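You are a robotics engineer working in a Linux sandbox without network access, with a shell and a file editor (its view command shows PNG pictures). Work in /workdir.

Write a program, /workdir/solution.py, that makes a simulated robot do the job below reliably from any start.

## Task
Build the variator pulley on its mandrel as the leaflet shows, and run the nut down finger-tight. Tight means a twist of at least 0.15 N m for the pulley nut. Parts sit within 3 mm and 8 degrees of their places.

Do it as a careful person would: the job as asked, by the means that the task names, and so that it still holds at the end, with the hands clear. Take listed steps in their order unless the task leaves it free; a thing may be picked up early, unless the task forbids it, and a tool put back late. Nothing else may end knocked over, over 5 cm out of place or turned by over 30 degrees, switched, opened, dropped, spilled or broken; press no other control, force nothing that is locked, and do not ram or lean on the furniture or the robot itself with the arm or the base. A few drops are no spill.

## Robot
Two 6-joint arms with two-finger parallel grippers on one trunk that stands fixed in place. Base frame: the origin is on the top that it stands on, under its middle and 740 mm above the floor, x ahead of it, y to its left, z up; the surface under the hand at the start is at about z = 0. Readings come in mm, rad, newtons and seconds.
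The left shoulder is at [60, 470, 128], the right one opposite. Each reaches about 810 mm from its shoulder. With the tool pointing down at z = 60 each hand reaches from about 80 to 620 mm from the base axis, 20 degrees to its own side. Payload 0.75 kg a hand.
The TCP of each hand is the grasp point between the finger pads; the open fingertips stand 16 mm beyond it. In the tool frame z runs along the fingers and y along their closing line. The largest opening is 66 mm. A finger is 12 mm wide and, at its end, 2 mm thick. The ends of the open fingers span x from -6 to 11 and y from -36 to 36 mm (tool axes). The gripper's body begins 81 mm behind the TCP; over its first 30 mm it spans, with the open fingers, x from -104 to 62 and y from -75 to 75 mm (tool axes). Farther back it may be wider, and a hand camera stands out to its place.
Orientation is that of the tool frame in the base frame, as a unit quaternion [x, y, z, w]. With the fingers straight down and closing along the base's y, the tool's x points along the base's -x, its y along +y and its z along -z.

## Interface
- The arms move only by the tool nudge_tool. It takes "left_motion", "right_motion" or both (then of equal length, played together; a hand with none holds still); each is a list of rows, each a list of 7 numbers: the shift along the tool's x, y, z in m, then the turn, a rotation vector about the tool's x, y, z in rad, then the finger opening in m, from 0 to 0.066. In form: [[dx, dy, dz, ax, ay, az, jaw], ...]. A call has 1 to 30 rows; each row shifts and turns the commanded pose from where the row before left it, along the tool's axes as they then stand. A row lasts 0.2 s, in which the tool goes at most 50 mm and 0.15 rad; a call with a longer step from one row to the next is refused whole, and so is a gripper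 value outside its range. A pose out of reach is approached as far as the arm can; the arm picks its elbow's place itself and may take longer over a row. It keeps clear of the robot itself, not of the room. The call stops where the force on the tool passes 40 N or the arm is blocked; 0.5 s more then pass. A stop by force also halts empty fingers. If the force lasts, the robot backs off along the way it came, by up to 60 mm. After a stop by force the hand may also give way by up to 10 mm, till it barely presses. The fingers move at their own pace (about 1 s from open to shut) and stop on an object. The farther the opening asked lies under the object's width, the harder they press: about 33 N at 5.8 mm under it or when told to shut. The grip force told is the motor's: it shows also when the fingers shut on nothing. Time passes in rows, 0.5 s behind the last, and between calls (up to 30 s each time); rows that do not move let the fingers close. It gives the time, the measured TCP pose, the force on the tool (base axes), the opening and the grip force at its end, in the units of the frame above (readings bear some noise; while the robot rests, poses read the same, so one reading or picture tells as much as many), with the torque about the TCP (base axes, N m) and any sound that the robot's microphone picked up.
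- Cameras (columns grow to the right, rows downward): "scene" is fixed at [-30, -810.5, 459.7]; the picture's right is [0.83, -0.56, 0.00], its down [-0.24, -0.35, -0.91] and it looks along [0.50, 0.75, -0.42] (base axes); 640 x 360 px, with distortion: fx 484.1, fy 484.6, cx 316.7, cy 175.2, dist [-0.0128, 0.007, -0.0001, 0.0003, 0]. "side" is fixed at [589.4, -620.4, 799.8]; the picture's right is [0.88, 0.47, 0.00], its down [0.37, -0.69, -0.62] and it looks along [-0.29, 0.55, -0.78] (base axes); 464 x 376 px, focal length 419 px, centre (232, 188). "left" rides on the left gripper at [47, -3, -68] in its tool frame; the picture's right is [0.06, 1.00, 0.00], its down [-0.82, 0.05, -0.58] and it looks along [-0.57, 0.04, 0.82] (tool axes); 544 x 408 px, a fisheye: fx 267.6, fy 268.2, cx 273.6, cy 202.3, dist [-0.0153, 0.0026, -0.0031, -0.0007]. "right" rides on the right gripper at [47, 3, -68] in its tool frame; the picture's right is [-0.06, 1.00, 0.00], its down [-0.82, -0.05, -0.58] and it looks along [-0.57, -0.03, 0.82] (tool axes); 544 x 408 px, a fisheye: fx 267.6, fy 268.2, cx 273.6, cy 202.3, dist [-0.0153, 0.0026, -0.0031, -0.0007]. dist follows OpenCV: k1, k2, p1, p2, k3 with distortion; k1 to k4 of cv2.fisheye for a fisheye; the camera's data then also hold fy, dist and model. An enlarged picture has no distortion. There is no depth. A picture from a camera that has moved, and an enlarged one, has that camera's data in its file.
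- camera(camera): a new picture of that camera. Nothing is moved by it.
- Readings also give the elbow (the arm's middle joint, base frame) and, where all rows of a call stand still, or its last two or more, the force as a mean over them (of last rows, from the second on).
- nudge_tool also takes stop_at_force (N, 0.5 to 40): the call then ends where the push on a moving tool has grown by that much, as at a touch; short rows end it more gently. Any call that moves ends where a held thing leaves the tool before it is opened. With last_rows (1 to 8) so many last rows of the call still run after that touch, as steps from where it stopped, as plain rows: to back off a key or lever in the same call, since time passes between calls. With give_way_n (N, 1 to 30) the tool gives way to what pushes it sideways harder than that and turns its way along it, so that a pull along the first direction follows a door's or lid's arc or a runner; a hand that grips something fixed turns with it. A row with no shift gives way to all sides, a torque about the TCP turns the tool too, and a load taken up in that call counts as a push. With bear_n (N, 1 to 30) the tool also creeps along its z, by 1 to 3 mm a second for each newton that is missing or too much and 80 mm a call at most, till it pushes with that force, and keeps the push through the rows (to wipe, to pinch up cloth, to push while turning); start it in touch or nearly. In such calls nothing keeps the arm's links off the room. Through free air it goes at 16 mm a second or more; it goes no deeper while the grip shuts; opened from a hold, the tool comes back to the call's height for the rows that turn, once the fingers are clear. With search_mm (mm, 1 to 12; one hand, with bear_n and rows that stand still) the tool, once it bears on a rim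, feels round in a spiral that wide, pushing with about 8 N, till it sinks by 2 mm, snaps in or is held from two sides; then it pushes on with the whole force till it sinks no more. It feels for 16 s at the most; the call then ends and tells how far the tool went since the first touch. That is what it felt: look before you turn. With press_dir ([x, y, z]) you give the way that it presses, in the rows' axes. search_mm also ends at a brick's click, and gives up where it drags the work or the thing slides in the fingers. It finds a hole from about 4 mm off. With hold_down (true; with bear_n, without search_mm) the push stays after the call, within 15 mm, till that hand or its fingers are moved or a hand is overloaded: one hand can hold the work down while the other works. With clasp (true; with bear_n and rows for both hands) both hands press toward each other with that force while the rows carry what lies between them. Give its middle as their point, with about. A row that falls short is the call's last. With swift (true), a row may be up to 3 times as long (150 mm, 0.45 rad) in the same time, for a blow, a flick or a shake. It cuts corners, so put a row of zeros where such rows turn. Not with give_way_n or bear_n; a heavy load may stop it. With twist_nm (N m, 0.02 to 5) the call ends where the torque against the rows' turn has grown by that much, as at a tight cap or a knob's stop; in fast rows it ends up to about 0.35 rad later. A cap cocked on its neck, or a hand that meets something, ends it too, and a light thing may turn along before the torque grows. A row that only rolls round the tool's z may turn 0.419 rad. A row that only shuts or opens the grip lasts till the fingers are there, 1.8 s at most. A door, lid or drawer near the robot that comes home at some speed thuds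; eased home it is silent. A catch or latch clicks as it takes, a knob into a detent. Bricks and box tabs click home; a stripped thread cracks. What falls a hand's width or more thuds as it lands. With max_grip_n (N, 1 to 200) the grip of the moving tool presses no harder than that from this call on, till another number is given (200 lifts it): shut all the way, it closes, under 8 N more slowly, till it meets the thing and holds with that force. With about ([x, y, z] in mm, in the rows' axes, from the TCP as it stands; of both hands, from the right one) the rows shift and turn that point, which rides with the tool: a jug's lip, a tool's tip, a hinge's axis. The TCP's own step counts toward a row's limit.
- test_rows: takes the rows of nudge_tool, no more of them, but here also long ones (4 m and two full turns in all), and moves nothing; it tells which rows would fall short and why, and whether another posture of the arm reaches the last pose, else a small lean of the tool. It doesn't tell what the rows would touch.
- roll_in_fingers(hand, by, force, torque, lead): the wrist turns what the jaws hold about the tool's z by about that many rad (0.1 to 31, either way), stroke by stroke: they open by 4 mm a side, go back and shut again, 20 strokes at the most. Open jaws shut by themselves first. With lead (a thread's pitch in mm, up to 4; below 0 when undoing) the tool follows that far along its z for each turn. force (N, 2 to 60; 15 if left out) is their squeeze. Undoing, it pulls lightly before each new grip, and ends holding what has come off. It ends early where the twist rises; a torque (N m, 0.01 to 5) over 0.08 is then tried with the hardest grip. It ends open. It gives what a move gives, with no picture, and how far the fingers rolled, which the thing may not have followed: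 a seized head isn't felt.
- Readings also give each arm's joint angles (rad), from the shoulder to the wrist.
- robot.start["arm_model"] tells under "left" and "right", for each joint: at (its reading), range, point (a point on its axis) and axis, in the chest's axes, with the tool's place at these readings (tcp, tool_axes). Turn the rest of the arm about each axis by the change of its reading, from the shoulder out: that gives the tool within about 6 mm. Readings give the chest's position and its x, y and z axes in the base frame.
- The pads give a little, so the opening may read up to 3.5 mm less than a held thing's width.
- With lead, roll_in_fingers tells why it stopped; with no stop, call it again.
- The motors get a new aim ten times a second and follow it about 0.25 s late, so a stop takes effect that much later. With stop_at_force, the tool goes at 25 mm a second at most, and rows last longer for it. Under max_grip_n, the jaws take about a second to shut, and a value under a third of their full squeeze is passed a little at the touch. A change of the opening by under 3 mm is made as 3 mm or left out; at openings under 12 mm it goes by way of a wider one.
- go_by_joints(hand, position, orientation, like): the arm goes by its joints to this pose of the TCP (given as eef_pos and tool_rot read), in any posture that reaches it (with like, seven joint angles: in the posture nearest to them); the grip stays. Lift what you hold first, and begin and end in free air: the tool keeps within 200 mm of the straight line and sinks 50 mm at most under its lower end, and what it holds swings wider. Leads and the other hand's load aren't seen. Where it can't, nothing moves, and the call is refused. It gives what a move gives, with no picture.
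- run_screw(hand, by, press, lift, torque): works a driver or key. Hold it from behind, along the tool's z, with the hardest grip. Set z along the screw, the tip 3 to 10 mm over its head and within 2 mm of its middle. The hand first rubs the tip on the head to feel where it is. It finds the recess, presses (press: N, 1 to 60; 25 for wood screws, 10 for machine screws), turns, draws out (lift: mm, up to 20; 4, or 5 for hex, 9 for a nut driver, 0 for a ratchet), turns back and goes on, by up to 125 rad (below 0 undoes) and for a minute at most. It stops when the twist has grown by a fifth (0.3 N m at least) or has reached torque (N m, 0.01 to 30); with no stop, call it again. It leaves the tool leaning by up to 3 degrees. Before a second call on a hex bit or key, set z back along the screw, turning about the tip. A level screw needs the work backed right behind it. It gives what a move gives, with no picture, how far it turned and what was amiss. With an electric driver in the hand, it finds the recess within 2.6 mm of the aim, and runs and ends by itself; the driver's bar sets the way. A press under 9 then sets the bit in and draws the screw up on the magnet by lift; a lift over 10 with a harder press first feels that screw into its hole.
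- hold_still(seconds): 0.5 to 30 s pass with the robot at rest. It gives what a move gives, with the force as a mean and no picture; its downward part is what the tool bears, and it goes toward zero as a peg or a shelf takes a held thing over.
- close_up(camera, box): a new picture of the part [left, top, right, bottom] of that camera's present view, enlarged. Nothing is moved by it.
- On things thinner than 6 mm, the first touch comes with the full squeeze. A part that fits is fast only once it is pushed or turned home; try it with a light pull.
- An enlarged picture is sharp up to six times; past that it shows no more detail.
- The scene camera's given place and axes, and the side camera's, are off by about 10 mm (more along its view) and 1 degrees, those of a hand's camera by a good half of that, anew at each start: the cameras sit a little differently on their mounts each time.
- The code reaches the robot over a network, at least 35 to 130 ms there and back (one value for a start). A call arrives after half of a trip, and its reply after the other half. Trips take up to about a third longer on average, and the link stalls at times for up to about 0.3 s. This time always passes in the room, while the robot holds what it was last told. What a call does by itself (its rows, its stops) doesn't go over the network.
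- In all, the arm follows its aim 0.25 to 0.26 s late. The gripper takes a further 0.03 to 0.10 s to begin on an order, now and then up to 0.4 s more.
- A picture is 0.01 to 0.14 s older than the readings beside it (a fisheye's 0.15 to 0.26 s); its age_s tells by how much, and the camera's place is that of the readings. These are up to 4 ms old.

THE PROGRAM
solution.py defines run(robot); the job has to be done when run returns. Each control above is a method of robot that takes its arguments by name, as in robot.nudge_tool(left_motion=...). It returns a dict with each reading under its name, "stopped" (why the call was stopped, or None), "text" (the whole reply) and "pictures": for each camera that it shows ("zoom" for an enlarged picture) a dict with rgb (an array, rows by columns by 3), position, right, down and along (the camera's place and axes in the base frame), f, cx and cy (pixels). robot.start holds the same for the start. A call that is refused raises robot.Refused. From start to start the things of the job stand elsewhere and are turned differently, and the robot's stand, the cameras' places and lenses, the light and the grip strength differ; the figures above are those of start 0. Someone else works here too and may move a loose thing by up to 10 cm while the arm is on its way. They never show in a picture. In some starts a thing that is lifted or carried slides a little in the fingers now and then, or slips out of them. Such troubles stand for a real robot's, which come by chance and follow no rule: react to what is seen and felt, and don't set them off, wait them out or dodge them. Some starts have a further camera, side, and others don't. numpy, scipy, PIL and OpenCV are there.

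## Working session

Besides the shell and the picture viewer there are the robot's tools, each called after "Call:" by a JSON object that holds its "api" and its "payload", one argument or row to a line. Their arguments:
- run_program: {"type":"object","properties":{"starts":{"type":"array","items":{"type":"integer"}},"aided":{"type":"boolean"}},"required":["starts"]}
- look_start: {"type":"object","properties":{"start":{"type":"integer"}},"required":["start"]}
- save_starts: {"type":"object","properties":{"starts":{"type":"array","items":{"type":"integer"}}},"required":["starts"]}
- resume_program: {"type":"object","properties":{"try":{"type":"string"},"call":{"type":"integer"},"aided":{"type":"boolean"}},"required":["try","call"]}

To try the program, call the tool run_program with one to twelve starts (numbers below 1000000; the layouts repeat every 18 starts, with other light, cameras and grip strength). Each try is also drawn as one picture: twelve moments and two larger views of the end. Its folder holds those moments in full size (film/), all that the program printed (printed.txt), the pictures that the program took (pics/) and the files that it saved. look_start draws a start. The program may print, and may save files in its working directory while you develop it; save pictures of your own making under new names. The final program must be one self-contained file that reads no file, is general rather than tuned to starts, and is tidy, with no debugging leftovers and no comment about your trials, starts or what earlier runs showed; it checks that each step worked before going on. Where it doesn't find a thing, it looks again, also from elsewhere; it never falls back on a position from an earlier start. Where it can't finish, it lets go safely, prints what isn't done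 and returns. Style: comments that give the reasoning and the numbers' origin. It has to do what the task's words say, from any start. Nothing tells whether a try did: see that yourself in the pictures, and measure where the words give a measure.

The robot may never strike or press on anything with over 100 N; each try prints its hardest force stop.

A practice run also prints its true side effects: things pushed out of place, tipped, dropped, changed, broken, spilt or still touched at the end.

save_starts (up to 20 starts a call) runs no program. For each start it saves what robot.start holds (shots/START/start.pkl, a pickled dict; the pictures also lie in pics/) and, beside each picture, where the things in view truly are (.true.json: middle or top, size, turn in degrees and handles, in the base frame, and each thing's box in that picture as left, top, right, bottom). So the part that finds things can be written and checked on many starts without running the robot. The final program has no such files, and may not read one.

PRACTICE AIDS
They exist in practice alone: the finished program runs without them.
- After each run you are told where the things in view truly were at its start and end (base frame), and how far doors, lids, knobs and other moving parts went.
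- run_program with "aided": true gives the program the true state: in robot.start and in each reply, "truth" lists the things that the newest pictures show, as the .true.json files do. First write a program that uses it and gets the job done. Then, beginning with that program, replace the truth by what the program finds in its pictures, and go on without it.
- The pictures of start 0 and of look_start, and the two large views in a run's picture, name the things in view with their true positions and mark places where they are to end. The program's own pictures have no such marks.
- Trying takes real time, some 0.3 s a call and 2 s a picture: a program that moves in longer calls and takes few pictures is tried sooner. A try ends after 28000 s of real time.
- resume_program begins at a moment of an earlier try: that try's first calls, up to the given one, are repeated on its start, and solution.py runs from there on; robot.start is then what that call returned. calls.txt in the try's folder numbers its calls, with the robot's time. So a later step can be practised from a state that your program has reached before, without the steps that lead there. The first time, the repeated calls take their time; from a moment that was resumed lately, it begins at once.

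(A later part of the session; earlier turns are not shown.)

```bash
cd /workdir && cat src/c_parts.py src/d_kin.py src/e_arm.py
```

```text
# --------------------------------------------------------------------------
# The things, as measured from enlarged pictures. A part has z along its axis
# (or up, as it is built in) and its origin at the middle of its foot.
# --------------------------------------------------------------------------

SEAT_Z = 44.4          # top of the fixed face's cone, on which the bush stands
TIP_Z = 101.9          # end of the mandrel's thread
BUSH_HEIGHT = 33.0
PLATE_HEIGHT = 10.6
WASHER_HEIGHT = 3.0
TRAY_Z, BAR_Y = 8.0, -64.0     # a tray's thickness; the place of the bar across the narrow one
RIB_TOP = 38.0         # above the sliding face's foot, like its rim
TIP = pose((3.3, 0, 16), rot(Y * 4.05 * DEG))   # middle of the fingers' ends, and their lean, in the tool


def post_shape():
    """The round part of the mandrel: the fixed face, the shaft and its thread."""
    shape = Shape().lathe([(0, 29.3), (56, 29.3), (56, 32.2), (40, 36.2), (6.85, SEAT_Z)], 32)
    shape.lathe([(6.85, SEAT_Z), (6.85, 86.6), (5.95, 87.6), (5.95, 100.4), (4.9, TIP_Z), (0, TIP_Z)], 16)
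    shape.circle(56, 32.2, 2.5).circle(56, 29.3, 5).circle(6.85, SEAT_Z).circle(4.9, TIP_Z, 0.6)
    return shape.flanks(6.85, 46, 86).flanks(5.95, 89, 100, 0.7)


def bolt_shape(z):
    return Shape().block(hexagon(4.2, z), hexagon(4.2, z + 3.5)).outline(hexagon(4.2, z + 3.5), 1.4)


def mandrel_shape():
    """The whole mandrel. Its blue base has edges only, because parts may stand on it."""
    shape = post_shape()
    for sx, sy in itertools.product((-1, 1), repeat=2):
        shape.add(bolt_shape(10), upright((sx * 53, sy * 63, 0), 90 * DEG))
    for side in (-1, 1):
        shape.line((side * 64.6, -62, 9.3), (side * 64.6, 62, 9.3), 3)
        shape.line((-52, side * 74.8, 9.3), (52, side * 74.8, 9.3), 3)
    return shape


def bush_shape():
    h = BUSH_HEIGHT
    shape = Shape().lathe([(7.05, 0), (9.2, 0), (10, 0.9), (10, h - 0.9), (9.2, h), (7.05, h), (7.05, 0)])
    for rim, end in ((0.9, 0), (h - 0.9, h)):
        shape.circle(10, rim, 0.7).circle(9.2, end, 0.7).circle(7.05, end, 0.5)
    return shape.flanks(10, 1, h - 1, 0.5)


def face_shape():
    """The sliding face, with a rib on x and the roller channels at 30, 90, ... degrees."""
    shape = Shape().lathe([(14, 0), (56, 10), (56, 12.6), (48, 12.6), (48, RIB_TOP), (44.6, RIB_TOP),
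                           (44.6, 18.2), (17.6, 12)], 36)
    shape.lathe([(17.6, 12), (17.6, 24.2), (14, 24.2), (14, 31.2), (11.2, 31.2), (10.16, 30.2), (10.16, 0), (14, 0)])
    shape.circle(56, 12.6, 3).circle(48, RIB_TOP, 2).circle(44.6, RIB_TOP, 2)
    shape.circle(14, 31.2).circle(11.2, 31.2).circle(17.6, 24.2, 2).circle(14, 24.2, 2)

    def wedge(channel, z):
        half = (43.3 - 2 * channel) * math.tan(30 * DEG)
        return np.array([(2 * channel, 0, z), (43.3, -half, z), (43.3, half, z)])

    wall = Shape().block(wedge(7.62, 12), wedge(7.62, 21.2)).block(wedge(8.62, 21.2), wedge(8.62, 22.2))
    point, left, right = wedge(8.62, 22.2)
    wall.line(point, left, 1.5).line(point, right, 1.5)
    rib = Shape().box((36.4, -2, 22.2), (44.6, 2, 36.1))
    rib.block(rectangle(36.4, 44.6, -2, 2, 36.1), rectangle(36.4, 44.6, -1.07, 1.07, RIB_TOP))
    rib.line((36.4, -1.07, RIB_TOP), (36.4, 1.07, RIB_TOP), 0.4)
    for side in (-1, 1):
        rib.line((36.4, side * 2, 36.1), (44.6, side * 2, 36.1), 0.7)
        rib.line((36.4, side * 1.07, RIB_TOP), (44.6, side * 1.07, RIB_TOP), 0.7)
        rib.line((36.4, side * 2, 22.2), (36.4, side * 2, 36.1), 0.7)
    for i in range(6):
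        shape.add(wall, turned(Z * i * 60 * DEG))
    for i in range(3):
        shape.add(rib, turned(Z * i * 120 * DEG))
    return shape


def plate_shape():
    """The ramp plate, with a notch on x."""
    radius, thick, half, bottom = 43.7, 2.5, 5.73, 31.2
    gap, mouth = math.asin(half / radius), math.sqrt(radius ** 2 - half ** 2)
    sector = np.array([polar(radius, a) for a in np.linspace(gap, 120 * DEG - gap, 10)]
                      + [polar(9, 90 * DEG - 9.5 * DEG), polar(9, 30 * DEG + 9.5 * DEG)])
    third = Shape().block(sector, sector + Z * thick).box((7.15, -half, 0), (bottom, half, thick))
    third.circle(radius, thick, 1.5, gap, 120 * DEG - gap).circle(radius, 0, 3, gap, 120 * DEG - gap)
    for z in (0, thick):
        third.line((bottom, -half, z), (bottom, half, z), 0.7)
        for side in (-1, 1):
            third.line((bottom, side * half, z), (mouth, side * half, z), 0.7)
    pad = Shape().box((17.5, -5.1, thick), (38.7, 5.1, 3.9)).outline(rectangle(17.5, 38.7, -5.1, 5.1, 3.9), 3)
    shape = Shape().lathe([(12, 0), (12, PLATE_HEIGHT), (7.15, PLATE_HEIGHT), (7.15, 0)])
    for i in range(3):
        shape.add(third, turned(Z * i * 120 * DEG))
    for i in range(6):
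        shape.add(pad, turned(Z * (30 + i * 60) * DEG))
    return shape.circle(12, PLATE_HEIGHT, 0.7).circle(7.15, PLATE_HEIGHT, 0.5).circle(12, thick)


def roller_shape():
    """A roller, with its origin in its middle."""
    shape = Shape().lathe([(0, -7), (8.2, -7), (9, -6.2), (9, 6.2), (8.2, 7), (0, 7)], 20).flanks(9, -6, 6, 0.35)
    for end in (-1, 1):
        shape.circle(9, end * 6.2, 0.7).circle(8.2, end * 7, 0.7).circle(6.6, end * 7.1).circle(3, end * 7.1)
    return shape


def guide_shape():
    """A slide guide: a head 11 x 16 on two legs, with the slot for the rib open toward x."""
    shape = Shape().box((-5.5, -8, 13), (5.5, 8, 20)).box((-5.5, -8, 10), (-1.5, 8, 13))
    shape.box((-5.5, -5.1, 1.9), (-1.5, 5.1, 10)).box((-5.5, -4.1, 0), (-1.5, 4.1, 1.9))
    shape.outline(rectangle(-5.5, 5.5, -8, 8, 20), 0.5)
    edges = [((-5.5, -4.1, 0), (-5.5, 4.1, 0)), ((-1.5, -8, 20), (-1.5, 8, 20))]     # a seam shows on its top
    for s in (-1, 1):
        shape.box((-1.5, s * 2.28, 10), (5.5, s * 8, 13)).box((-1.5, s * 2.28, 1.9), (5.5, s * 5.1, 10))
        edges += [((-5.5, s * 8, 10), (5.5, s * 8, 10)), ((-5.5, s * 4.1, 0), (5.5, s * 4.1, 0)),
                  ((5.5, s * 2.28, 1.9), (5.5, s * 2.28, 13)), ((5.5, s * 2.28, 13), (5.5, 0, 13))]
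        for x in (-5.5, 5.5):
            edges += [((x, s * 8, 10), (x, s * 8, 20)), ((x, s * 8, 10), (x, s * 5.1, 10)),
                      ((x, s * 5.1, 10), (x, s * 5.1, 1.9)), ((x, s * 5.1, 1.9), (x, s * 4.1, 0))]
    for a, b in edges:
        shape.line(a, b, 0.5)
    return shape


def washer_shape():
    h = WASHER_HEIGHT
    shape = Shape().lathe([(6.35, 0.45), (6.8, 0), (15, 0), (15, h), (6.8, h), (6.35, h - 0.45), (6.35, 0.45)])
    for side, bore in ((0, 0.45), (h, h - 0.45)):
        shape.circle(15, side, 0.6).circle(6.8, side, 1.5).circle(6.35, bore, 0.6)
    return shape


def nut_shape():
    """The flange nut, with corners on x and flats 19 mm apart across y."""
    shape = Shape().lathe([(6.14, 14), (6.14, 0), (12.5, 0), (12.5, 2.1), (9.5, 2.1)])
    shape.block(hexagon(10.95, 2.1), hexagon(10.95, 13.9)).outline(hexagon(10.6, 14), 0.5)
    for corner in hexagon(10.95, 0):
        shape.line(corner + Z * 2.1, corner + Z * 13.5, 0.7)
    shape.outline(hexagon(10.95, 2.1)).circle(12.5, 2.1, 0.7).circle(12.5, 0, 0.7)
    return shape.circle(6.14, 14, 0.5).circle(6.14, 0, 0.5)


def tray_shape():
    """The narrow tray: a board with three pockets, and a bar with a peg that is meant for the washer."""
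    shape = Shape()
    boxes = [((-25, -107.5, 0), (25, 107.5, TRAY_Z), 3), ((-16, BAR_Y - 4, TRAY_Z), (16, BAR_Y + 4, 16), 1)]
    for y in (-14, 28, 70):
        boxes.append(((-8.8, y - 9.3, TRAY_Z), (8.8, y + 9.3, 12.3), 1))
        shape.outline(rectangle(-6.35, 6.35, y - 6.85, y + 6.85, 12.3))
    for low, high, step in boxes:
        shape.box(low, high)
        for z in (low[2], high[2]):
            shape.outline(rectangle(low[0], high[0], low[1], high[1], z), step)
    for side in (-1, 1):
        shape.add(bolt_shape(TRAY_Z), upright((side * 18, -side * 100.5, 0), 90 * DEG))
    return shape.add(Shape().lathe([(5.2, 16), (5.2, 18.4), (0, 18.4)]).circle(5.2, 18.4), pose(Y * BAR_Y))


def leaflet_shape():
    """The leaflet: an A3 sheet that leans back on a prop, with its origin in the middle of its foot."""
    shape = Shape()
    for low in np.arange(0, 1, 0.04):
        shape.block(rectangle(145 * low + 0.5, 193, -211, 211, 267 * low),
                    rectangle(145 * (low + 0.04) + 0.5, 193, -211, 211, 267 * (low + 0.04)))
    return shape.outline(np.array([(0, -211, 0), (0, 211, 0), (145, 211, 267), (145, -211, 267)]), 6)


def finger_ring(opening, side, back):
    """Corners of a finger's cross-section so far behind its end. The pads part a little toward the hand."""
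    half, inner = 5.05 + 0.28 * back, opening / 2 - 0.14 + 0.1 * back
    return apply(TIP, rectangle(-half, half, side * inner, side * (inner + 1.6 + 0.354 * back), -back))


def fingers_shape(opening):
    shape = Shape()
    for side in (-1, 1):
        end, middle = finger_ring(opening, side, 0), finger_ring(opening, side, 45)
        shape.block(end, finger_ring(opening, side, 70)).outline(end, 0.4)
        for a, b in zip(end, middle):
            shape.line(a, b)
        window = finger_ring(opening, side, 17.7)[:2].mean(axis=0)   # point of the opening in the pad
        for share in (0.285, 0.715):
            shape.line(window, middle[0] + (middle[1] - middle[0]) * share)
    return shape


def grips(point, width, tilts, closings=(Y,), deeper=0.0, floor=-np.inf):
    """Tool poses in a part's frame, each with the width that it holds.

    The fingers come from the part's top, tilted by so many degrees round the closing line.
    Their ends meet the point, or go a little deeper, but keep their corners above the floor.
    """
    turns = [spin(closing, tilt * DEG) @ np.column_stack([np.cross(closing, -Z), closing, -Z])
             for closing in closings for tilt in tilts]
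    tools = [pose(point, turn) @ pose(Z * deeper - TIP[:3, 3]) for turn in turns]
    return [(raised(tool, max(floor - apply(tool, finger_ring(width, 1, 0))[:, 2].min(), 0)), width) for tool in tools]


# Pale, warm and bright. Wood is warm by 0.4 and the mandrel's base by -0.45; steel mirrors the table.
METAL = (-0.1, -0.28, -9), (0.28, 0.28, 9)
PLASTIC = (0.03, -0.28, -0.1), (0.28, 0.28, 9)
YELLOW = (-0.3, 0.2, -9), (0.06, 9, 9)
SCARLET = (0.3, 0.5, -9), (9, 9, 9)


class Kind:
    """What is known of one sort of part.

    colour: the least and the most of the tints that it shows.
    rests: the directions in the part that can point up when it lies still; the first is as built in.
    order: in how many turns round its z it looks the same (0 if it is round).
    ends: whether it is the same with its ends swapped.
    steady: how many of the rests, from the first on, it can be set down in.
    final: how many of the holds, from the first on, it can be built in with.
    """

    def __init__(self, name, count, shape, rests, order, holds=(), colour=METAL, ends=False, steady=None, final=None):
        self.name, self.count, self.shape, self.order, self.colour, self.ends = name, count, shape, order, colour, ends
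        self.rests, self.steady, self.final = unit(rests), steady or len(rests), final or len(holds)
        self.grips, self.widths = np.array([g for g, _ in holds]), np.array([w for _, w in holds])
        self.corners = np.unique(shape.triangles.reshape(-1, 3).round(2), axis=0)
        self.middle = Z * (self.corners[:, 2].min() + self.corners[:, 2].max()) / 2
        self.radius = float(np.linalg.norm(self.corners - self.middle, axis=1).max())
        self.symmetries = upright((0, 0, 0), np.linspace(0, 2 * math.pi, order or 24, endpoint=False))
        if ends:
            self.symmetries = np.concatenate([self.symmetries, self.symmetries @ turned(Y * math.pi, self.middle)])

    def resting(self, up, place, step):
        """The unlike poses, step apart in yaw, with that direction up and the middle over a place on the ground."""
        if abs(up[2]) > 0.999:
            period = 2 * math.pi / self.order if self.order else step
        else:
            period = math.pi if self.ends and not up[2] else 2 * math.pi
        tipped = rot(swing(up, Z)) if up[2] > -0.999 else rot(Y * math.pi)
        height = -((self.corners - self.middle) @ tipped[2]).min()
        turns = spin(Z, np.arange(0, period - 1e-6, step)) @ tipped
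        return pose(place + Z * height - turns @ self.middle, turns)

    def equivalent(self, placement, like):
        """Of the poses that look the same as this one, the one that is turned most like another."""
        same = max(placement @ self.symmetries, key=lambda p: np.sum(p[:3, :3] * like[:3, :3]))
        return same if self.order else pose(same[:3, 3], rot(swing(like[:3, 2], same[:3, 2])) @ like[:3, :3])

    def mismatch(self, a, b):
        """How far apart two poses of such a part are: mm at its middle, and degrees."""
        return norm(apply(a, self.middle) - apply(b, self.middle)), norm(difference(self.equivalent(a, b), b)[3:]) / DEG


ROUND_HUB = [polar(1, i * 15 * DEG) for i in range(8)]     # a third of a turn is all that differs
ALL_ROUND = range(-180, 180, 10)
# The fingers' ends go where they stay 2 mm or more above whatever the part stands on or in.
BUSH = Kind('steel bush', 1, bush_shape(), [Z, X], 0, grips(Z * 22, 20, range(-56, 57, 7)), ends=True)
FACE = Kind('sliding face', 1, face_shape(), [Z], 3, grips(Z * 26, 28, range(-24, 25, 6), ROUND_HUB, floor=25.7))
ROLLER = Kind('roller', 6, roller_shape(), [X, Z], 0, colour=SCARLET, ends=True,
              holds=[(pose(X * 2.5, np.column_stack([-Y, Z, -X])) @ pose(-TIP[:3, 3]), 14)]
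              + grips(0 * Z, 18, range(-90, 91, 10), deeper=2), final=1)
PLATE = Kind('ramp plate', 1, plate_shape(), [Z], 3, grips(Z * 5.8, 24, range(-30, 31, 6), ROUND_HUB, floor=4))
GUIDE = Kind('slide guide', 3, guide_shape(), [Z, X, -X, (0, 1, 0.36), (0, -1, 0.36), -Z], 1,
             grips(Z * 14.5, 16, ALL_ROUND, (Y, -Y)) + grips(Z * 14.5, 11, ALL_ROUND, (X, -X)), PLASTIC)
WASHER = Kind('washer', 1, washer_shape(), [Z, (0.18, 0, 1)], 0, grips(-0.3 * Z, 30, range(-16, 9, 6), floor=-0.7),
              YELLOW, ends=True, steady=1)
# The nut goes on by its flats. Corners and flange serve to set it upright.
NUT = Kind('nut', 1, nut_shape(), [Z, (0, 1, -0.21), -Z], 6,
           grips(Z * 6.5, 19, (0, -8, 8, -16, 16, -30, 30, -45, 45), floor=4.5) + grips(Z * 8, 21.9, range(-60, 61, 10), (X,))
           + grips(Z * 1, 25, range(120, 241, 10), (X,), deeper=2), final=5)
KINDS = [BUSH, FACE, ROLLER, PLATE, GUIDE, WASHER, NUT]     # in the leaflet's order
MANDREL = Kind('mandrel', 1, mandrel_shape(), [Z], 2)
TRAY = Kind('tray', 1, tray_shape(), [Z], 1)
LEAFLET = Kind('leaflet', 1, leaflet_shape(), [Z], 1)
POST = post_shape()


# --------------------------------------------------------------------------
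# The arm's geometry: a two-link arm on a turntable, with a ball wrist.
# --------------------------------------------------------------------------

BASE, SHOULDER, ELBOW, FOREARM, WRIST, ROLL = range(6)
MOVING = [0, 1, 3, 4, 5, 6]               # the readings list seven joints; the third is fixed
LEAST_BEND = 0.36   # rad; a straighter elbow's friction reads as a force near the robot's 40 N stop
BASE_LIMIT = 1.338  # rad; turned farther, the robot finds that the arm would meet its body
ELBOW_LIMIT = 595   # in y; a wall runs along the table's left end, an arm's width beyond that
LIMIT_MARGIN = np.array([0.012, 0.1, 0.1, 0.2, 0.1, 0.2])


class Chain:
    """Kinematics of one arm. Angles count the same way for both; the left one's readings are mirrored."""

    def __init__(self, start, side):
        model = start['arm_model'][side]
        points = np.array(model['point'])[MOVING]
        mirror = np.sign(model['axis'][0][2])
        self.signs = np.array([mirror, 1, 1, mirror, 1, mirror])
        self.limits = np.array(model['range'])[MOVING]
        self.limits[BASE] = -BASE_LIMIT, BASE_LIMIT
        self.limits[WRIST, 0] = 0       # a straight wrist can't follow sideways steps
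        self.offsets = np.zeros(6)      # true joint angles less their readings
        self.shoulder = points[SHOULDER] + start['chest position']
        base, shoulder = (np.array(model['at'])[MOVING] * self.signs)[:2]
        self.upper = (spin(Z, base) @ spin(Y, shoulder)).T @ (points[ELBOW] - points[SHOULDER]) * (1, 0, 1)
        self.straight = math.atan2(self.upper[0], self.upper[2])    # the elbow's angle when it is straight
        self.lower = norm(points[WRIST] - points[ELBOW])
        self.hand = norm(model['tcp'] - points[WRIST])

    def links(self, q):
        """The tool's pose, and a point on each joint's axis and that axis."""
        table = spin(Z, q[BASE])
        elbow = self.shoulder + table @ spin(Y, q[SHOULDER]) @ self.upper
        forearm = table @ spin(Y, q[SHOULDER] + q[ELBOW]) @ spin(Z, q[FOREARM])
        wrist = elbow + self.lower * forearm[:, 2]
        tool = forearm @ spin(Y, q[WRIST]) @ spin(Z, q[ROLL])
        return (pose(wrist + self.hand * tool[:, 2], tool),
                np.array([self.shoulder, self.shoulder, elbow, wrist, wrist, wrist]),
                np.array([Z, table[:, 1], table[:, 1], forearm[:, 2], forearm[:, 1], tool[:, 2]]))

    def forward(self, q):
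        return self.links(q)[0]

    def jacobian(self, q):
        tool, points, axes = self.links(q)
        return tool, np.vstack([np.cross(axes, tool[:3, 3] - points).T, axes.T])

    def inverse(self, tools):
        """Joint angles with the elbow up, for a pose or a stack of them; nan where out of reach."""
        x, y, z = np.moveaxis(tools[..., :3, 3] - self.hand * tools[..., :3, 2] - self.shoulder, -1, 0)
        upper = norm(self.upper)
        cosine = (x * x + y * y + z * z - upper ** 2 - self.lower ** 2) / (2 * upper * self.lower)
        base, bend = np.arctan2(y, x), np.arccos(np.where(abs(cosine) <= 1, cosine, np.nan))
        shoulder = (np.arctan2(np.hypot(x, y), z) - self.straight
                    - np.arctan2(self.lower * np.sin(bend), upper + self.lower * np.cos(bend)))
        elbow = bend + self.straight
        m = spin(Y, -shoulder - elbow) @ spin(Z, -base) @ tools[..., :3, :3]
        return np.stack([base, shoulder, elbow, np.arctan2(m[..., 1, 2], m[..., 0, 2]),
                         np.arccos(np.clip(m[..., 2, 2], -1, 1)), np.arctan2(m[..., 2, 1], -m[..., 2, 0])], axis=-1)

    def reaching(self, tool):
        """Joint angles that put the TCP there, leaning the tool outward if the arm is too short otherwise."""
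        upper = norm(self.upper)
        longest = math.sqrt(upper ** 2 + self.lower ** 2 + 2 * upper * self.lower * math.cos(LEAST_BEND))
        out = tool[:3, 3] - self.shoulder
        cosine = (out @ out + self.hand ** 2 - longest ** 2) / (2 * norm(out) * self.hand)
        lean = angle_between(tool[:3, 2], out) - math.acos(np.clip(cosine, -1, 1))
        if lean > 0:
            tool = turned(unit(np.cross(tool[:3, 2], out)) * lean, tool[:3, 3]) @ tool
        return self.inverse(tool)

    def allows(self, q, margins=1):
        read, room = q - self.offsets, margins * LIMIT_MARGIN
        elbow = self.shoulder[1] + self.upper[2] * np.sin(q[..., SHOULDER]) * np.sin(q[..., BASE])
        return (np.all((read > self.limits[:, 0] + room) & (read < self.limits[:, 1] - room), axis=-1)
                & (elbow < ELBOW_LIMIT - 10 * margins))

    def strain(self, tools):
        """How awkward poses are: 0 for an easy one with the fingers straight down, inf if out of reach."""
        q = self.inverse(tools)
        bend = q[..., ELBOW] - self.straight
        lean = np.arccos(np.clip(-tools[..., 2, 2], -1, 1))
        strain = (lean / (30 * DEG)) ** 2 + (np.maximum(0.9 - bend, 0) / 0.3) ** 2 + (q[..., ROLL] / 3) ** 4
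        return np.where(self.allows(q, 2.2) & (bend > LEAST_BEND + 0.08), strain, np.inf)


# --------------------------------------------------------------------------
# Driving an arm whose joints stick. A joint comes to rest at the edge of a
# friction band behind its aim, so the aim is put that far ahead of it.
# --------------------------------------------------------------------------

BAND_MIDDLE = np.array([0, -19, -1, 0, -3, 0]) / 1000     # rad, from slow ramps of each joint
BAND_HALF = np.array([2.8, 14, 6, 1.5, 3, 2.5]) / 1000
STANDS_STILL = np.array([0.4, 0.4, 1, 1.5, 0.8, 2]) / 1000  # smaller steps are not worth asking for
ROW_SHIFT, ROW_TURN = 45.0, 0.147                          # just inside the limits of one row
FULL_OPENING = 66.0


class Arm:
    def __init__(self, robot, side):
        self.robot, self.side, self.chain = robot, side, Chain(robot.start, side)
        self.trim = np.zeros(6)         # what the friction model has been missing lately
        self.edge = np.array([1.0, -1, 1, 1, 1, 1])
        self.take(robot.start)
        self.opening = FULL_OPENING
        self.resynchronise()

    def read(self, name):
        return self.reply[f'{self.side}_{name}']

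    def take(self, reply):
        self.reply = reply
        self.stated = pose(self.read('eef_pos'), Rotation.from_quat(self.read('tool_rot')).as_matrix())
        # The angles read to about 0.4 mrad and the position to 0.1 mm; together they are finer.
        angles = np.array(self.read('joint angles'))[MOVING] * self.chain.signs
        tool, jacobian = self.chain.jacobian(angles)
        lever = jacobian[:3] / 0.1
        self.angles = angles + np.linalg.solve(lever.T @ lever + np.eye(6) / 0.0004 ** 2,
                                               lever.T @ (self.stated[:3, 3] - tool[:3, 3]) / 0.1)

    @property
    def q(self):
        return self.angles + self.chain.offsets

    @property
    def tool(self):
        return self.chain.forward(self.q)

    def resynchronise(self):
        """Rows are steps from a commanded pose that is never told, so command a known one."""
        self.command, self.aim = self.stated, self.angles
        with contextlib.suppress(self.robot.Refused):
            self.take(self.robot.go_by_joints(hand=self.side, position=self.read('eef_pos'),
                                              orientation=self.read('tool_rot'), like=self.read('joint angles')))

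    def send(self, aims, **options):
        """Command these joint angles one after another. Tells whether the arm was left to do so."""
        rows = []
        for aim in aims:
            step = difference(self.chain.forward(aim), self.command)
            count = max(1, math.ceil(norm(step[:3]) / ROW_SHIFT), math.ceil(norm(step[3:]) / ROW_TURN))
            for between in np.linspace(self.aim, aim, count + 1)[1:]:
                command = self.chain.forward(between)
                row = inv(self.command) @ command
                rows.append(np.r_[row[:3, 3] / 1000, rotvec(row), self.opening / 1000].tolist())
                self.command = command
            self.aim = aim
        for first in range(0, len(rows), 30):
            self.take(self.robot.nudge_tool(**{f'{self.side}_motion': rows[first:first + 30]}, **options))
            if self.reply['stopped']:
                self.command, self.aim = self.stated, self.angles
                return False
            if any('out of reach' in key for key in self.reply):
                self.resynchronise()
                return False
        return True

    def follow(self, path, rest=0, learn=True, start=None, **options):
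        """Take the true joint angles along a path, then stand still for so many rows."""
        aims, aim, anchor = [], self.aim, self.q if start is None else start
        asked = np.zeros(6, bool)
        for q in path:
            moves = np.abs(q - anchor) > STANDS_STILL
            self.edge = np.where(moves, np.sign(q - anchor), self.edge)
            anchor, asked = np.where(moves, q, anchor), asked | moves
            aim = np.where(moves, q - self.chain.offsets + BAND_MIDDLE + self.edge * BAND_HALF + self.trim, aim)
            aims.append(aim)
        before, aim_before = self.angles, self.aim  # DBG
        done = self.send(aims + [aim] * rest, **options)
        ARMLOG.append((self.side, before, aim_before, np.array(aims), np.array(path) - self.chain.offsets, self.angles, done, learn, rest, self.read('contact_force'), getattr(self, 'load', None) and self.load.kind.name, self.edge, self.trim))  # DBG
        if done and learn:
            self.trim = np.clip(self.trim + 0.6 * asked * (anchor - self.q), -0.03, 0.03)
        return done
```

```bash
cd /workdir && cat src/f_room.py src/g_hand.py src/h_calibrate.py
```

```text
# --------------------------------------------------------------------------
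# What stands where, and where a hand fits between it.
# --------------------------------------------------------------------------

CORNER, EXTENT = np.array([-250, -700]), (1100, 1400)    # the mapped piece of table, one cell a mm
TIGHT, ROOMY, PASSING = 1, 4, 14    # mm round the fingers: least, liked, and on the move
BODY_MARGIN = 10                    # more beside the gripper's body, whose shape is known less well; half of it below


class Setback(Exception):
    """A step didn't work, but another look or another way may."""


class Part:
    def __init__(self, kind, placement):
        self.kind, self.pose = kind, placement
        self.seat = self.in_frame = None        # once it is built in: where, and its pose in the stack's frame

    @property
    def middle(self):
        return apply(self.pose, self.kind.middle)

    @property
    def triangles(self):
        return apply(self.pose, self.kind.shape.triangles)


def triangles_of(parts):
    return np.concatenate([NOTHING] + [part.triangles for part in parts])


def box_points(low, high, step):
    """Points over the surface of a box."""
    axes = [np.linspace(a, b, math.ceil((b - a) / step) + 1) for a, b in zip(low, high)]
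    points = np.array(list(itertools.product(*axes)))
    return points[np.any((points == low) | (points == high), axis=1)]


# The gripper's rail, its motor housing, the camera and the wrist, in the tool's frame.
BODY = np.vstack([box_points((-35, -75, -130), (35, 75, -81), 25), box_points((-108, -30, -150), (-55, 30, -88), 25),
                  box_points((35, -18, -110), (62, 18, -62), 25), box_points((-50, -50, -250), (50, 50, -130), 34)])


@functools.cache
def finger_points(opening):
    points = []
    for side, back in itertools.product((-1, 1), (0, 3, 6, 10, 15, 21, 28, 38, 50, 65, 80)):
        ring = finger_ring(opening, side, back)
        points.append(Shape().outline(ring, 2.5 + back / 5).points)
        points.append(ring)
    return np.vstack(points)


def stand_triangles(chains):
    """The robot's own feet: a pole that leans back, and a plate with a turret under each arm."""
    shape = Shape().lathe([(46, 0), (46, 42), (0, 42)]).lathe([(28, 42), (28, 600), (0, 600)])
    shape.box((-250, -24, 0), (0, 24, 600))
    for chain in chains:
        foot = Shape().lathe([(122, 0), (122, 20), (0, 20)]).lathe([(72, 20), (72, 170), (0, 170)])
        shape.add(foot.box((-230, -60, 0), (0, 60, 70)), pose(chain.shoulder * (1, 1, 0)))
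    return shape.triangles


class Heights:
    """How high things reach over each spot. What is clear at one height is clear above it too."""

    def __init__(self, ground, triangles):
        painted = np.zeros(EXTENT, np.float32)
        tops = triangles[..., 2].max(axis=1)
        corners = np.int32(np.round((triangles[..., :2] - CORNER)[..., ::-1] * 16))
        for i in np.argsort(tops):
            cv2.fillConvexPoly(painted, corners[i], float(tops[i]), shift=4)
        self.maps = {0: np.maximum(painted, ground)}

    def under(self, points, margin=0):
        if margin not in self.maps:
            corner = round(0.55 * margin - 0.1)       # a square and a diamond make an octagon
            square = cv2.dilate(self.maps[0], np.ones((2 * (margin - corner) + 1,) * 2))
            self.maps[margin] = cv2.dilate(square, cv2.getStructuringElement(cv2.MORPH_CROSS, (3, 3)), iterations=corner)
        cells = np.clip(np.int32(points[..., :2] - CORNER + 0.5), 0, np.subtract(EXTENT, 1))
        return self.maps[margin][cells[..., 0], cells[..., 1]]

    def overlap(self, tools, points, margin):
        """For each of a stack of poses, how much it has to rise for points that ride on it to keep their distance."""
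        placed = np.float32(points) @ np.float32(tools[:, :3, :3]).swapaxes(1, 2) + np.float32(tools[:, None, :3, 3])
        return np.max(self.under(placed, margin) + margin - 1 - placed[..., 2], axis=1)

    def hand_overlap(self, tools, opening, margin, leeway=0):
        return np.maximum(self.overlap(tools, finger_points(round(opening)), margin),
                          self.overlap(tools, BODY, max(margin, ROOMY) + BODY_MARGIN) - BODY_MARGIN / 2 - leeway)


class Room:
    def __init__(self, chains):
        self.stand = stand_triangles(chains)
        self.ground = np.zeros(EXTENT, np.float32)     # the trays, the mandrel's base and the walls
        self.mandrel = self.leaflet = None
        self.parts = []

    def add_tray(self, placement):
        """The bar's ends stand out under a washer that lies on it. They count as higher, so that they aren't gripped."""
        shape = Shape().add(TRAY.shape, np.eye(4))
        for side in (-1, 1):
            shape.box((side * 13, BAR_Y - 5, 0), (side * 21, BAR_Y + 5, 26))
        self.ground = Heights(self.ground, apply(placement, shape.triangles)).maps[0]

    def things(self, without=None):
        return [thing for thing in [self.mandrel, self.leaflet] + self.parts if thing and thing is not without]

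    def heights(self, without=None):
        return Heights(self.ground, np.concatenate([self.stand, triangles_of(self.things(without))]))

    def ground_at(self, point):
        return float(self.ground[tuple(np.clip(np.int32(point[:2] - CORNER), 0, np.subtract(EXTENT, 1)))])

    def built(self, kind=None):
        return [part for part in self.parts if part.seat and kind in (None, part.kind)]

    def loose(self, kind):
        return [part for part in self.parts if not part.seat and part.kind is kind]


# --------------------------------------------------------------------------
# A hand: an arm with its fingers and its camera.
# --------------------------------------------------------------------------

DOWN = np.diag([-1.0, 1, -1])      # fingers straight down, the camera on the robot's side
SIGHT = unit((-0.22, 0, 1))        # in the tool: the middle of what the camera sees past the fingers
TOUCH = 8       # N; on the way down, the joints' friction reads as up to 5.5
LOOK_TURNS = np.array([spin(Z, way) @ spin(Y, lean * DEG) @ spin(Z, roll - way) @ DOWN
                       for lean, ways in ((0, 1), (15, 8), (30, 12), (45, 12))
                       for way in np.arange(ways) * 2 * math.pi / ways for roll in np.arange(12) * 30 * DEG])


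def fit_held(view, kind, tips, expected):
    """One picture can take a near edge for a far one, so a part counts as moved only if that fits clearly better."""
    firm = fit_edges([Sight(view, kind.shape)], expected, [0.6, 0.6, 0.6, 1.5, 1.5, 1.5], tips, reaches=(12, 8, 5, 3, 2))
    rolls = (0, -8, 8, -16, 16, -24, 24) if kind in (FACE, PLATE) else (0,)
    guesses = [turned(tips[:3, 1] * a * DEG, tips[:3, 3]) @ expected @ turned(Z * roll * DEG)
               for a in (0, -8, 8, -16, 16, -26, 26) for roll in rolls]
    moved = best_fits(view, kind, guesses, [6, 1.5, 6, 3, 6, 5], 7, frame=tips)[0]
    say('   firm %.2f %.0f  moved %.2f %.0f' % (*firm[1:], *moved[1:]))  # DBG
    return moved if moved.support > 1.1 * firm.support + 4 else firm


class Hand(Arm):
    def __init__(self, robot, side):
        start = robot.start
        tool = pose(start[f'{side}_eef_pos'], Rotation.from_quat(start[f'{side}_tool_rot']).as_matrix())
        self.mount = inv(tool) @ stated_pose(start['pictures'][side])
        self.lens = Lens(start['pictures'][side])
        self.table = np.zeros(3)        # its tints in this camera; the charts tell them
        self.load = self.hold = self.grip = None       # the part in the fingers, its pose in the tool, the grip's number
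        self.failures = []      # tool poses at which something went wrong
        self.room = self.other = None
        self.parked = False
        super().__init__(robot, side)

    @property
    def camera(self):
        return self.tool @ self.mount

    def look(self, point=None, radius=None):
        """A picture of all that the camera sees, or an enlarged one of a ball round a point."""
        if point is None:
            picture = self.robot.camera(camera=self.side)['pictures'][self.side]
        else:
            ball = apply(inv(self.camera), point) + radius * np.vstack([np.eye(3), -np.eye(3)])
            pixels = self.lens.pixels(ball)
            low, high = pixels.min(axis=0), pixels.max(axis=0)
            # Boxes under a sixth of the picture show no more, and wide ones come out too stretched.
            half = np.clip(np.max(high - low) / 2, 46, 150)
            middle = np.clip((low + high) / 2, half, self.lens.size - half)
            box = np.int32(np.round(np.r_[middle - half, middle + half])).tolist()
            picture = self.robot.close_up(camera=self.side, box=box)['pictures']['zoom']
        view = View(picture, self.camera, self.table)
        view.blockers = apply(self.tool, fingers_shape(self.read('grip_width')).triangles)
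        return view

    def set_fingers(self, opening):
        self.opening = opening
        self.send([self.aim] * 3)
        return self.read('grip_width')

    def find_fingers(self):
        """Learn how the camera sits on its mount from how the fingers look in it."""
        sights = []
        for opening in (20, 44):
            shape = fingers_shape(self.set_fingers(opening))
            view = self.look(apply(self.tool, (0, 0, 5)), 40)
            view.camera, view.blockers = self.mount, NOTHING
            sights.append(Sight(view, shape))
        self.opening = FULL_OPENING
        depth = unit(TIP[:3, 3] - view.eye)
        slid = sorted((view.slide(shape, pose(depth * d), 14) for d in range(-12, 13, 2)), key=lambda s: -s[0])
        fit = max((fit_edges(sights, start, [8, 8, 8, 1, 1, 1], expected=np.eye(4), reaches=(12, 8, 5, 3, 2))
                   for _, start in slid[:4]), key=lambda fit: fit.match)
        if fit.match > 0.5:
            self.mount = inv(fit.pose) @ self.mount
        return fit.match

    def upward(self, q, height):
        """The path straight up from some angles till the TCP is that high, or as far as the joints allow."""
        tool = self.chain.forward(q)
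        rise = max(height - tool[2, 3], 0)
        path = (self.chain.reaching(raised(tool, h)) for h in np.linspace(0, rise, math.ceil(rise / 20) + 1)[1:])
        return [q, *itertools.takewhile(self.chain.allows, path)]

    def across(self, start, end):
        """The path by joints between two sets of angles, in steps that fit a row."""
        shift = norm(self.chain.forward(end)[:3, 3] - self.chain.forward(start)[:3, 3])
        return list(np.linspace(start, end, math.ceil(max(shift / 30, np.abs(end - start).max() / 0.11, 1)) + 1))

    def passes(self, path, heights, margin):
        """Whether hand and load keep that far aside of everything, or well above it."""
        tools = raised(np.array([self.chain.forward(q) for q in path]), margin - PASSING)
        if self.load and heights.overlap(tools, apply(self.hold, self.load.kind.corners), margin).max() > 0:
            return False
        return heights.hand_overlap(tools, max(self.opening, self.read('grip_width')), margin).max() <= 0

    def way(self, start, goal, heights):
        """Three legs from some angles to others: up, across as low as is clear, and down. None if there are none."""
        # A hand may have come to rest just inside a wall's margin, so at last its own place goes unchecked.
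        for margin, height, first in [*itertools.product((PASSING, ROOMY), range(0, 340, 15), [0]),
                                      *itertools.product([ROOMY], (200, 260, 320), [1])]:
            up, down = self.upward(start, height), self.upward(goal, height)[::-1]
            middle = self.across(up[-1], down[0])
            if self.chain.allows(np.array(middle[1:]), 0.3).all() and self.passes(middle[first:], heights, margin):
                return [up[1:], middle[1:], down[1:]]
        return None

    @property
    def parking(self):
        """In front of the arm's own shoulder, out of the other hand's way."""
        return pose(self.chain.shoulder * (1, 1, 0) + (240, 0, 270), DOWN)

    def park(self):
        self.route(self.parking)
        self.parked = True

    def travel(self, tool):
        if not self.other.parked:
            self.other.park()
        self.parked = False
        self.route(tool)

    def route(self, tool):
        goal, heights = self.chain.reaching(tool), self.room.heights(self.load)
        legs = self.way(self.q, goal, heights)
        if not legs:
            by = self.chain.reaching(self.parking)
            there, onward = self.way(self.q, by, heights), self.way(by, goal, heights)
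            if not (there and onward):
                raise Setback('there is no clear way')
            legs = there + onward
        legs = [leg for leg in legs if leg]
        for leg in legs:
            self.drive(leg, rest=2 * (leg is legs[-1]), learn=leg is legs[-1])
            if norm(self.tool[:3, 3] - self.chain.forward(leg[-1])[:3, 3]) > 15:
                raise Setback(f'the {self.side} hand fell short')

    def drive(self, path, **options):
        if not self.follow(path, **options):
            raise Setback(f"the {self.side} hand was stopped: {self.reply['stopped'] or 'out of reach'}")

    def move(self, tool):
        """Go straight to a pose close by."""
        start, step = self.tool, difference(tool, self.tool)
        count = math.ceil(max(norm(step[:3]) / 12, norm(step[3:]) / 0.06, 1))
        self.drive([self.chain.reaching(displaced(start, step * (i + 1) / count)) for i in range(count)], rest=1)

    def height_over(self, tool):
        return self.tool[2, 3] - tool[2, 3]

    def creep(self, tool, tolerance):
        """Come down to just above a pose in ever shorter steps, each of which mends the last one's error."""
        for attempt in range(3):
            if attempt:
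                self.move(raised(tool, 10))
            for _ in range(8):
                height, aside = self.height_over(tool), norm((self.tool - tool)[:2, 3])
                say('   creep %.1f %.2f' % (height, aside))  # DBG
                if height < 1.2 or (height < 4 and aside < tolerance):
                    break
                self.move(raised(tool, max(0.5 * height - 1, 0)))
                if self.read('contact_force')[2] > TOUCH + 2:
                    raise Setback('something is in the way')
            if aside < 1.6 * tolerance:
                return

    def sink(self, tool, beyond):
        """Go down to a pose, and a little beyond, without feedback, so that what is met can guide the hand.

        The arm gives by 1 mm for 1.5 N. A step that falls short under a greater force than its
        friction has met something. Tells how high over the pose it ends.
        """
        aim = height = self.height_over(tool)
        last = None
        while height > 1 - beyond and height - aim < 12:
            step = np.clip(aim + beyond, 1.5, 5)
            aim -= step
            q = self.chain.reaching(raised(tool, aim))
            self.drive([q], learn=False, start=last)
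            last, before, height = q, height, self.height_over(tool)
            say('   sink %.1f' % aim, (self.tool - tool)[:3, 3], self.read('contact_force'))  # DBG
            if before - height < 0.6 * step and self.read('contact_force')[2] > TOUCH - 2 * (aim < 0.1 - beyond):
                break
        return height

    def wiggle(self, tool, shifts):
        """Rub about under a light push, so that a part that stands on an edge finds its opening."""
        middle = raised(tool, self.height_over(tool) - 3)
        self.drive([self.chain.reaching(pose(shift) @ middle) for shift in [*shifts, np.zeros(3)]], learn=False)
        say('   wiggle', (self.tool - tool)[:3, 3], self.read('contact_force'))  # DBG

    def close_on(self, tool, width, wider=0):
        """Come down round something that wide, and shut the fingers on it."""
        opening = self.opening
        self.creep(raised(tool, 4), 0.9)
        if self.sink(tool, 0) > 2.6:        # half of what the fingers get hold of on a hub
            raise Setback('the fingers met something')
        self.set_fingers(0)
        say('  grip', self.read('grip_width'), self.read('finger_force'), (self.tool - tool)[:3, 3])  # DBG
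        if not -5 < self.read('grip_width') - width < 1.5 + wider:      # the pads give by up to 3.5 mm
            self.set_fingers(opening)
            raise Setback('the fingers missed it')

    @contextlib.contextmanager
    def gripping(self, tool, width):
        """Hold something that stays on the mandrel, and let go of it whatever happens."""
        opening = self.opening
        self.close_on(tool, width)
        try:
            yield
        finally:
            stopped = self.reply['stopped']
            self.set_fingers(opening)
            if stopped:
                self.resynchronise()

    def rise(self, height):
        """Lift the open hand. Where a finger still touched a part, the robot takes that for a loss and stops once."""
        above = raised(self.tool, height)
        try:
            self.move(above)
        except Setback:
            self.resynchronise()
            self.move(above)

    def inspect_load(self):
        """See how the part lies in the fingers: as it was taken, or slid along them, tipped or rolled between them."""
        kind, tips, expected = self.load.kind, self.tool @ pose(TIP[:3, 3]), self.tool @ self.hold
        view = self.look(apply(expected, kind.middle), kind.radius + 8)
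        dump_hold(view, self, kind, tips, expected)  # DBG
        fit = fit_held(view, kind, tips, expected)
        hold = inv(self.tool) @ kind.equivalent(fit.pose, expected)
        say('  hold', round(fit.match, 2), round(fit.support), difference(hold, self.hold) / [1, 1, 1, DEG, DEG, DEG], self.read('grip_width'))  # DBG
        keep('hold', view, [(kind.shape, fit.pose)])  # DBG
        if fit.match > 0.5:
            self.hold = hold
        return fit.match > 0.5

    def would_see(self, tool, points):
        """The share of some points that the camera would see from a pose, past the fingers and their load."""
        camera = tool @ self.mount
        hiding = np.concatenate([fingers_shape(self.read('grip_width')).triangles, apply(self.hold, self.load.kind.shape.triangles)])
        rays = points - camera[:3, 3]
        free = first_hit(camera[:3, 3], unit(rays), apply(tool, hiding)) > np.linalg.norm(rays, axis=1)
        return np.mean(free & self.lens.shows(self.lens.pixels(apply(inv(camera), points)), 12))

    def viewpoints(self, point, distance, without=None):
        """Poses from which the camera sees a point from so far, and how awkward each is."""
        sights = LOOK_TURNS @ SIGHT
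        tools = pose(point - distance * sights - LOOK_TURNS @ self.mount[:3, 3], LOOK_TURNS)
        heights = self.room.heights(without)
        line = self.mount[:3, 3] + np.arange(0, distance - 45, 6)[:, None] * SIGHT
        free = np.maximum(heights.hand_overlap(tools, FULL_OPENING, 2 * PASSING), heights.overlap(tools, line, ROOMY)) <= 0
        return tools, np.where(free, self.chain.strain(tools), np.inf), sights


# --------------------------------------------------------------------------
# The joints read a few degrees off. Pictures of the mandrel from several
# postures tell by how much, and at the same time where the mandrel stands.
# --------------------------------------------------------------------------

OFFSET_SPREAD = np.array([1.0, 0.6, 0.6, 2.5, 2.5, 2.5]) * DEG
MOUNT_SPREAD = np.array([0.7, 0.7, 0.7, 0.3 * DEG, 0.3 * DEG, 0.3 * DEG])     # left after find_fingers
SIGHTING_SPREAD = np.array([0.6, 0.6, 0.6, 0.2 * DEG, 0.2 * DEG, 0.2 * DEG])


class Calibration:
    def __init__(self, hands, mandrel):
        self.hands, self.mandrel = hands, mandrel
        self.mounts = [hand.mount for hand in hands]
        self.sightings = []      # (hand's number, its joint readings, the mandrel's middle in its camera)

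    def solve(self):
        def misfits(x):
            joints, mounts = x[3:].reshape(2, -1, 6)
            middle = upright((x[0], x[1], self.mandrel.kind.middle[2]), x[2])
            seen = [difference(self.hands[i].chain.forward(angles + joints[i])
                               @ displaced(self.mounts[i], mounts[i]) @ there, middle) / SIGHTING_SPREAD
                    for i, angles, there in self.sightings]
            return np.r_[np.ravel(seen), np.ravel(joints / OFFSET_SPREAD), np.ravel(mounts / MOUNT_SPREAD)]

        start = np.r_[self.mandrel.pose[:2, 3], heading(self.mandrel.pose[:, 0]), np.zeros(24)]
        x = least_squares(misfits, start, loss='soft_l1', x_scale='jac').x
        self.mandrel.pose = upright((x[0], x[1], 0), x[2])
        for hand, mount, joints, step in zip(self.hands, self.mounts, *x[3:].reshape(2, -1, 6)):
            hand.chain.offsets, hand.mount = joints, displaced(mount, step)
        return misfits(x)

    def sight(self, hand, first):
        mandrel = self.mandrel
        view = hand.look(mandrel.middle - Z * 20, 140 if first else 95)
        depth = unit(mandrel.middle - view.eye)
        guesses = [pose(depth * d) @ mandrel.pose @ turned(Z * yaw * DEG)
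                   for d in ((-24, -16, -8, 0, 8, 16, 24) if first else (-8, 0, 8)) for yaw in (-6, -3, 0, 3, 6)]
        fit = best_fits(view, MANDREL, guesses, [40, 40, 40, 4, 4, 4], 65 if first else 25)[0]
        fit = fit_edges([Sight(view, MANDREL.shape)], fit.pose, [30, 30, 30, 4, 4, 4])
        say('sight', hand.side, round(fit.match, 2), difference(fit.pose, mandrel.pose) / [1, 1, 1, DEG, DEG, DEG])  # DBG
        if fit.match < 0.6:
            return False
        self.sightings.append((self.hands.index(hand), hand.angles,
                               inv(view.camera) @ fit.pose @ pose(mandrel.kind.middle)))
        self.solve()
        return True

    def run(self, hand, wanted=5):
        """Look from postures that are easy and unlike each other."""
        tried, good = [], 0
        while good < wanted and len(tried) < 3 * wanted:
            tools, strain, _ = hand.viewpoints(self.mandrel.middle - Z * 20, 225 if good else 270, self.mandrel)
            for earlier in tried:
                alike = np.sum(tools[:, :3, :3] * earlier, axis=(1, 2))
                strain = strain + 3 * np.exp(2 * (alike - 3))
            tried.append(tools[strain.argmin(), :3, :3])
            with contextlib.suppress(Setback):
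                hand.travel(tools[strain.argmin()])
                good += self.sight(hand, first=not good)
        return good >= 3
```

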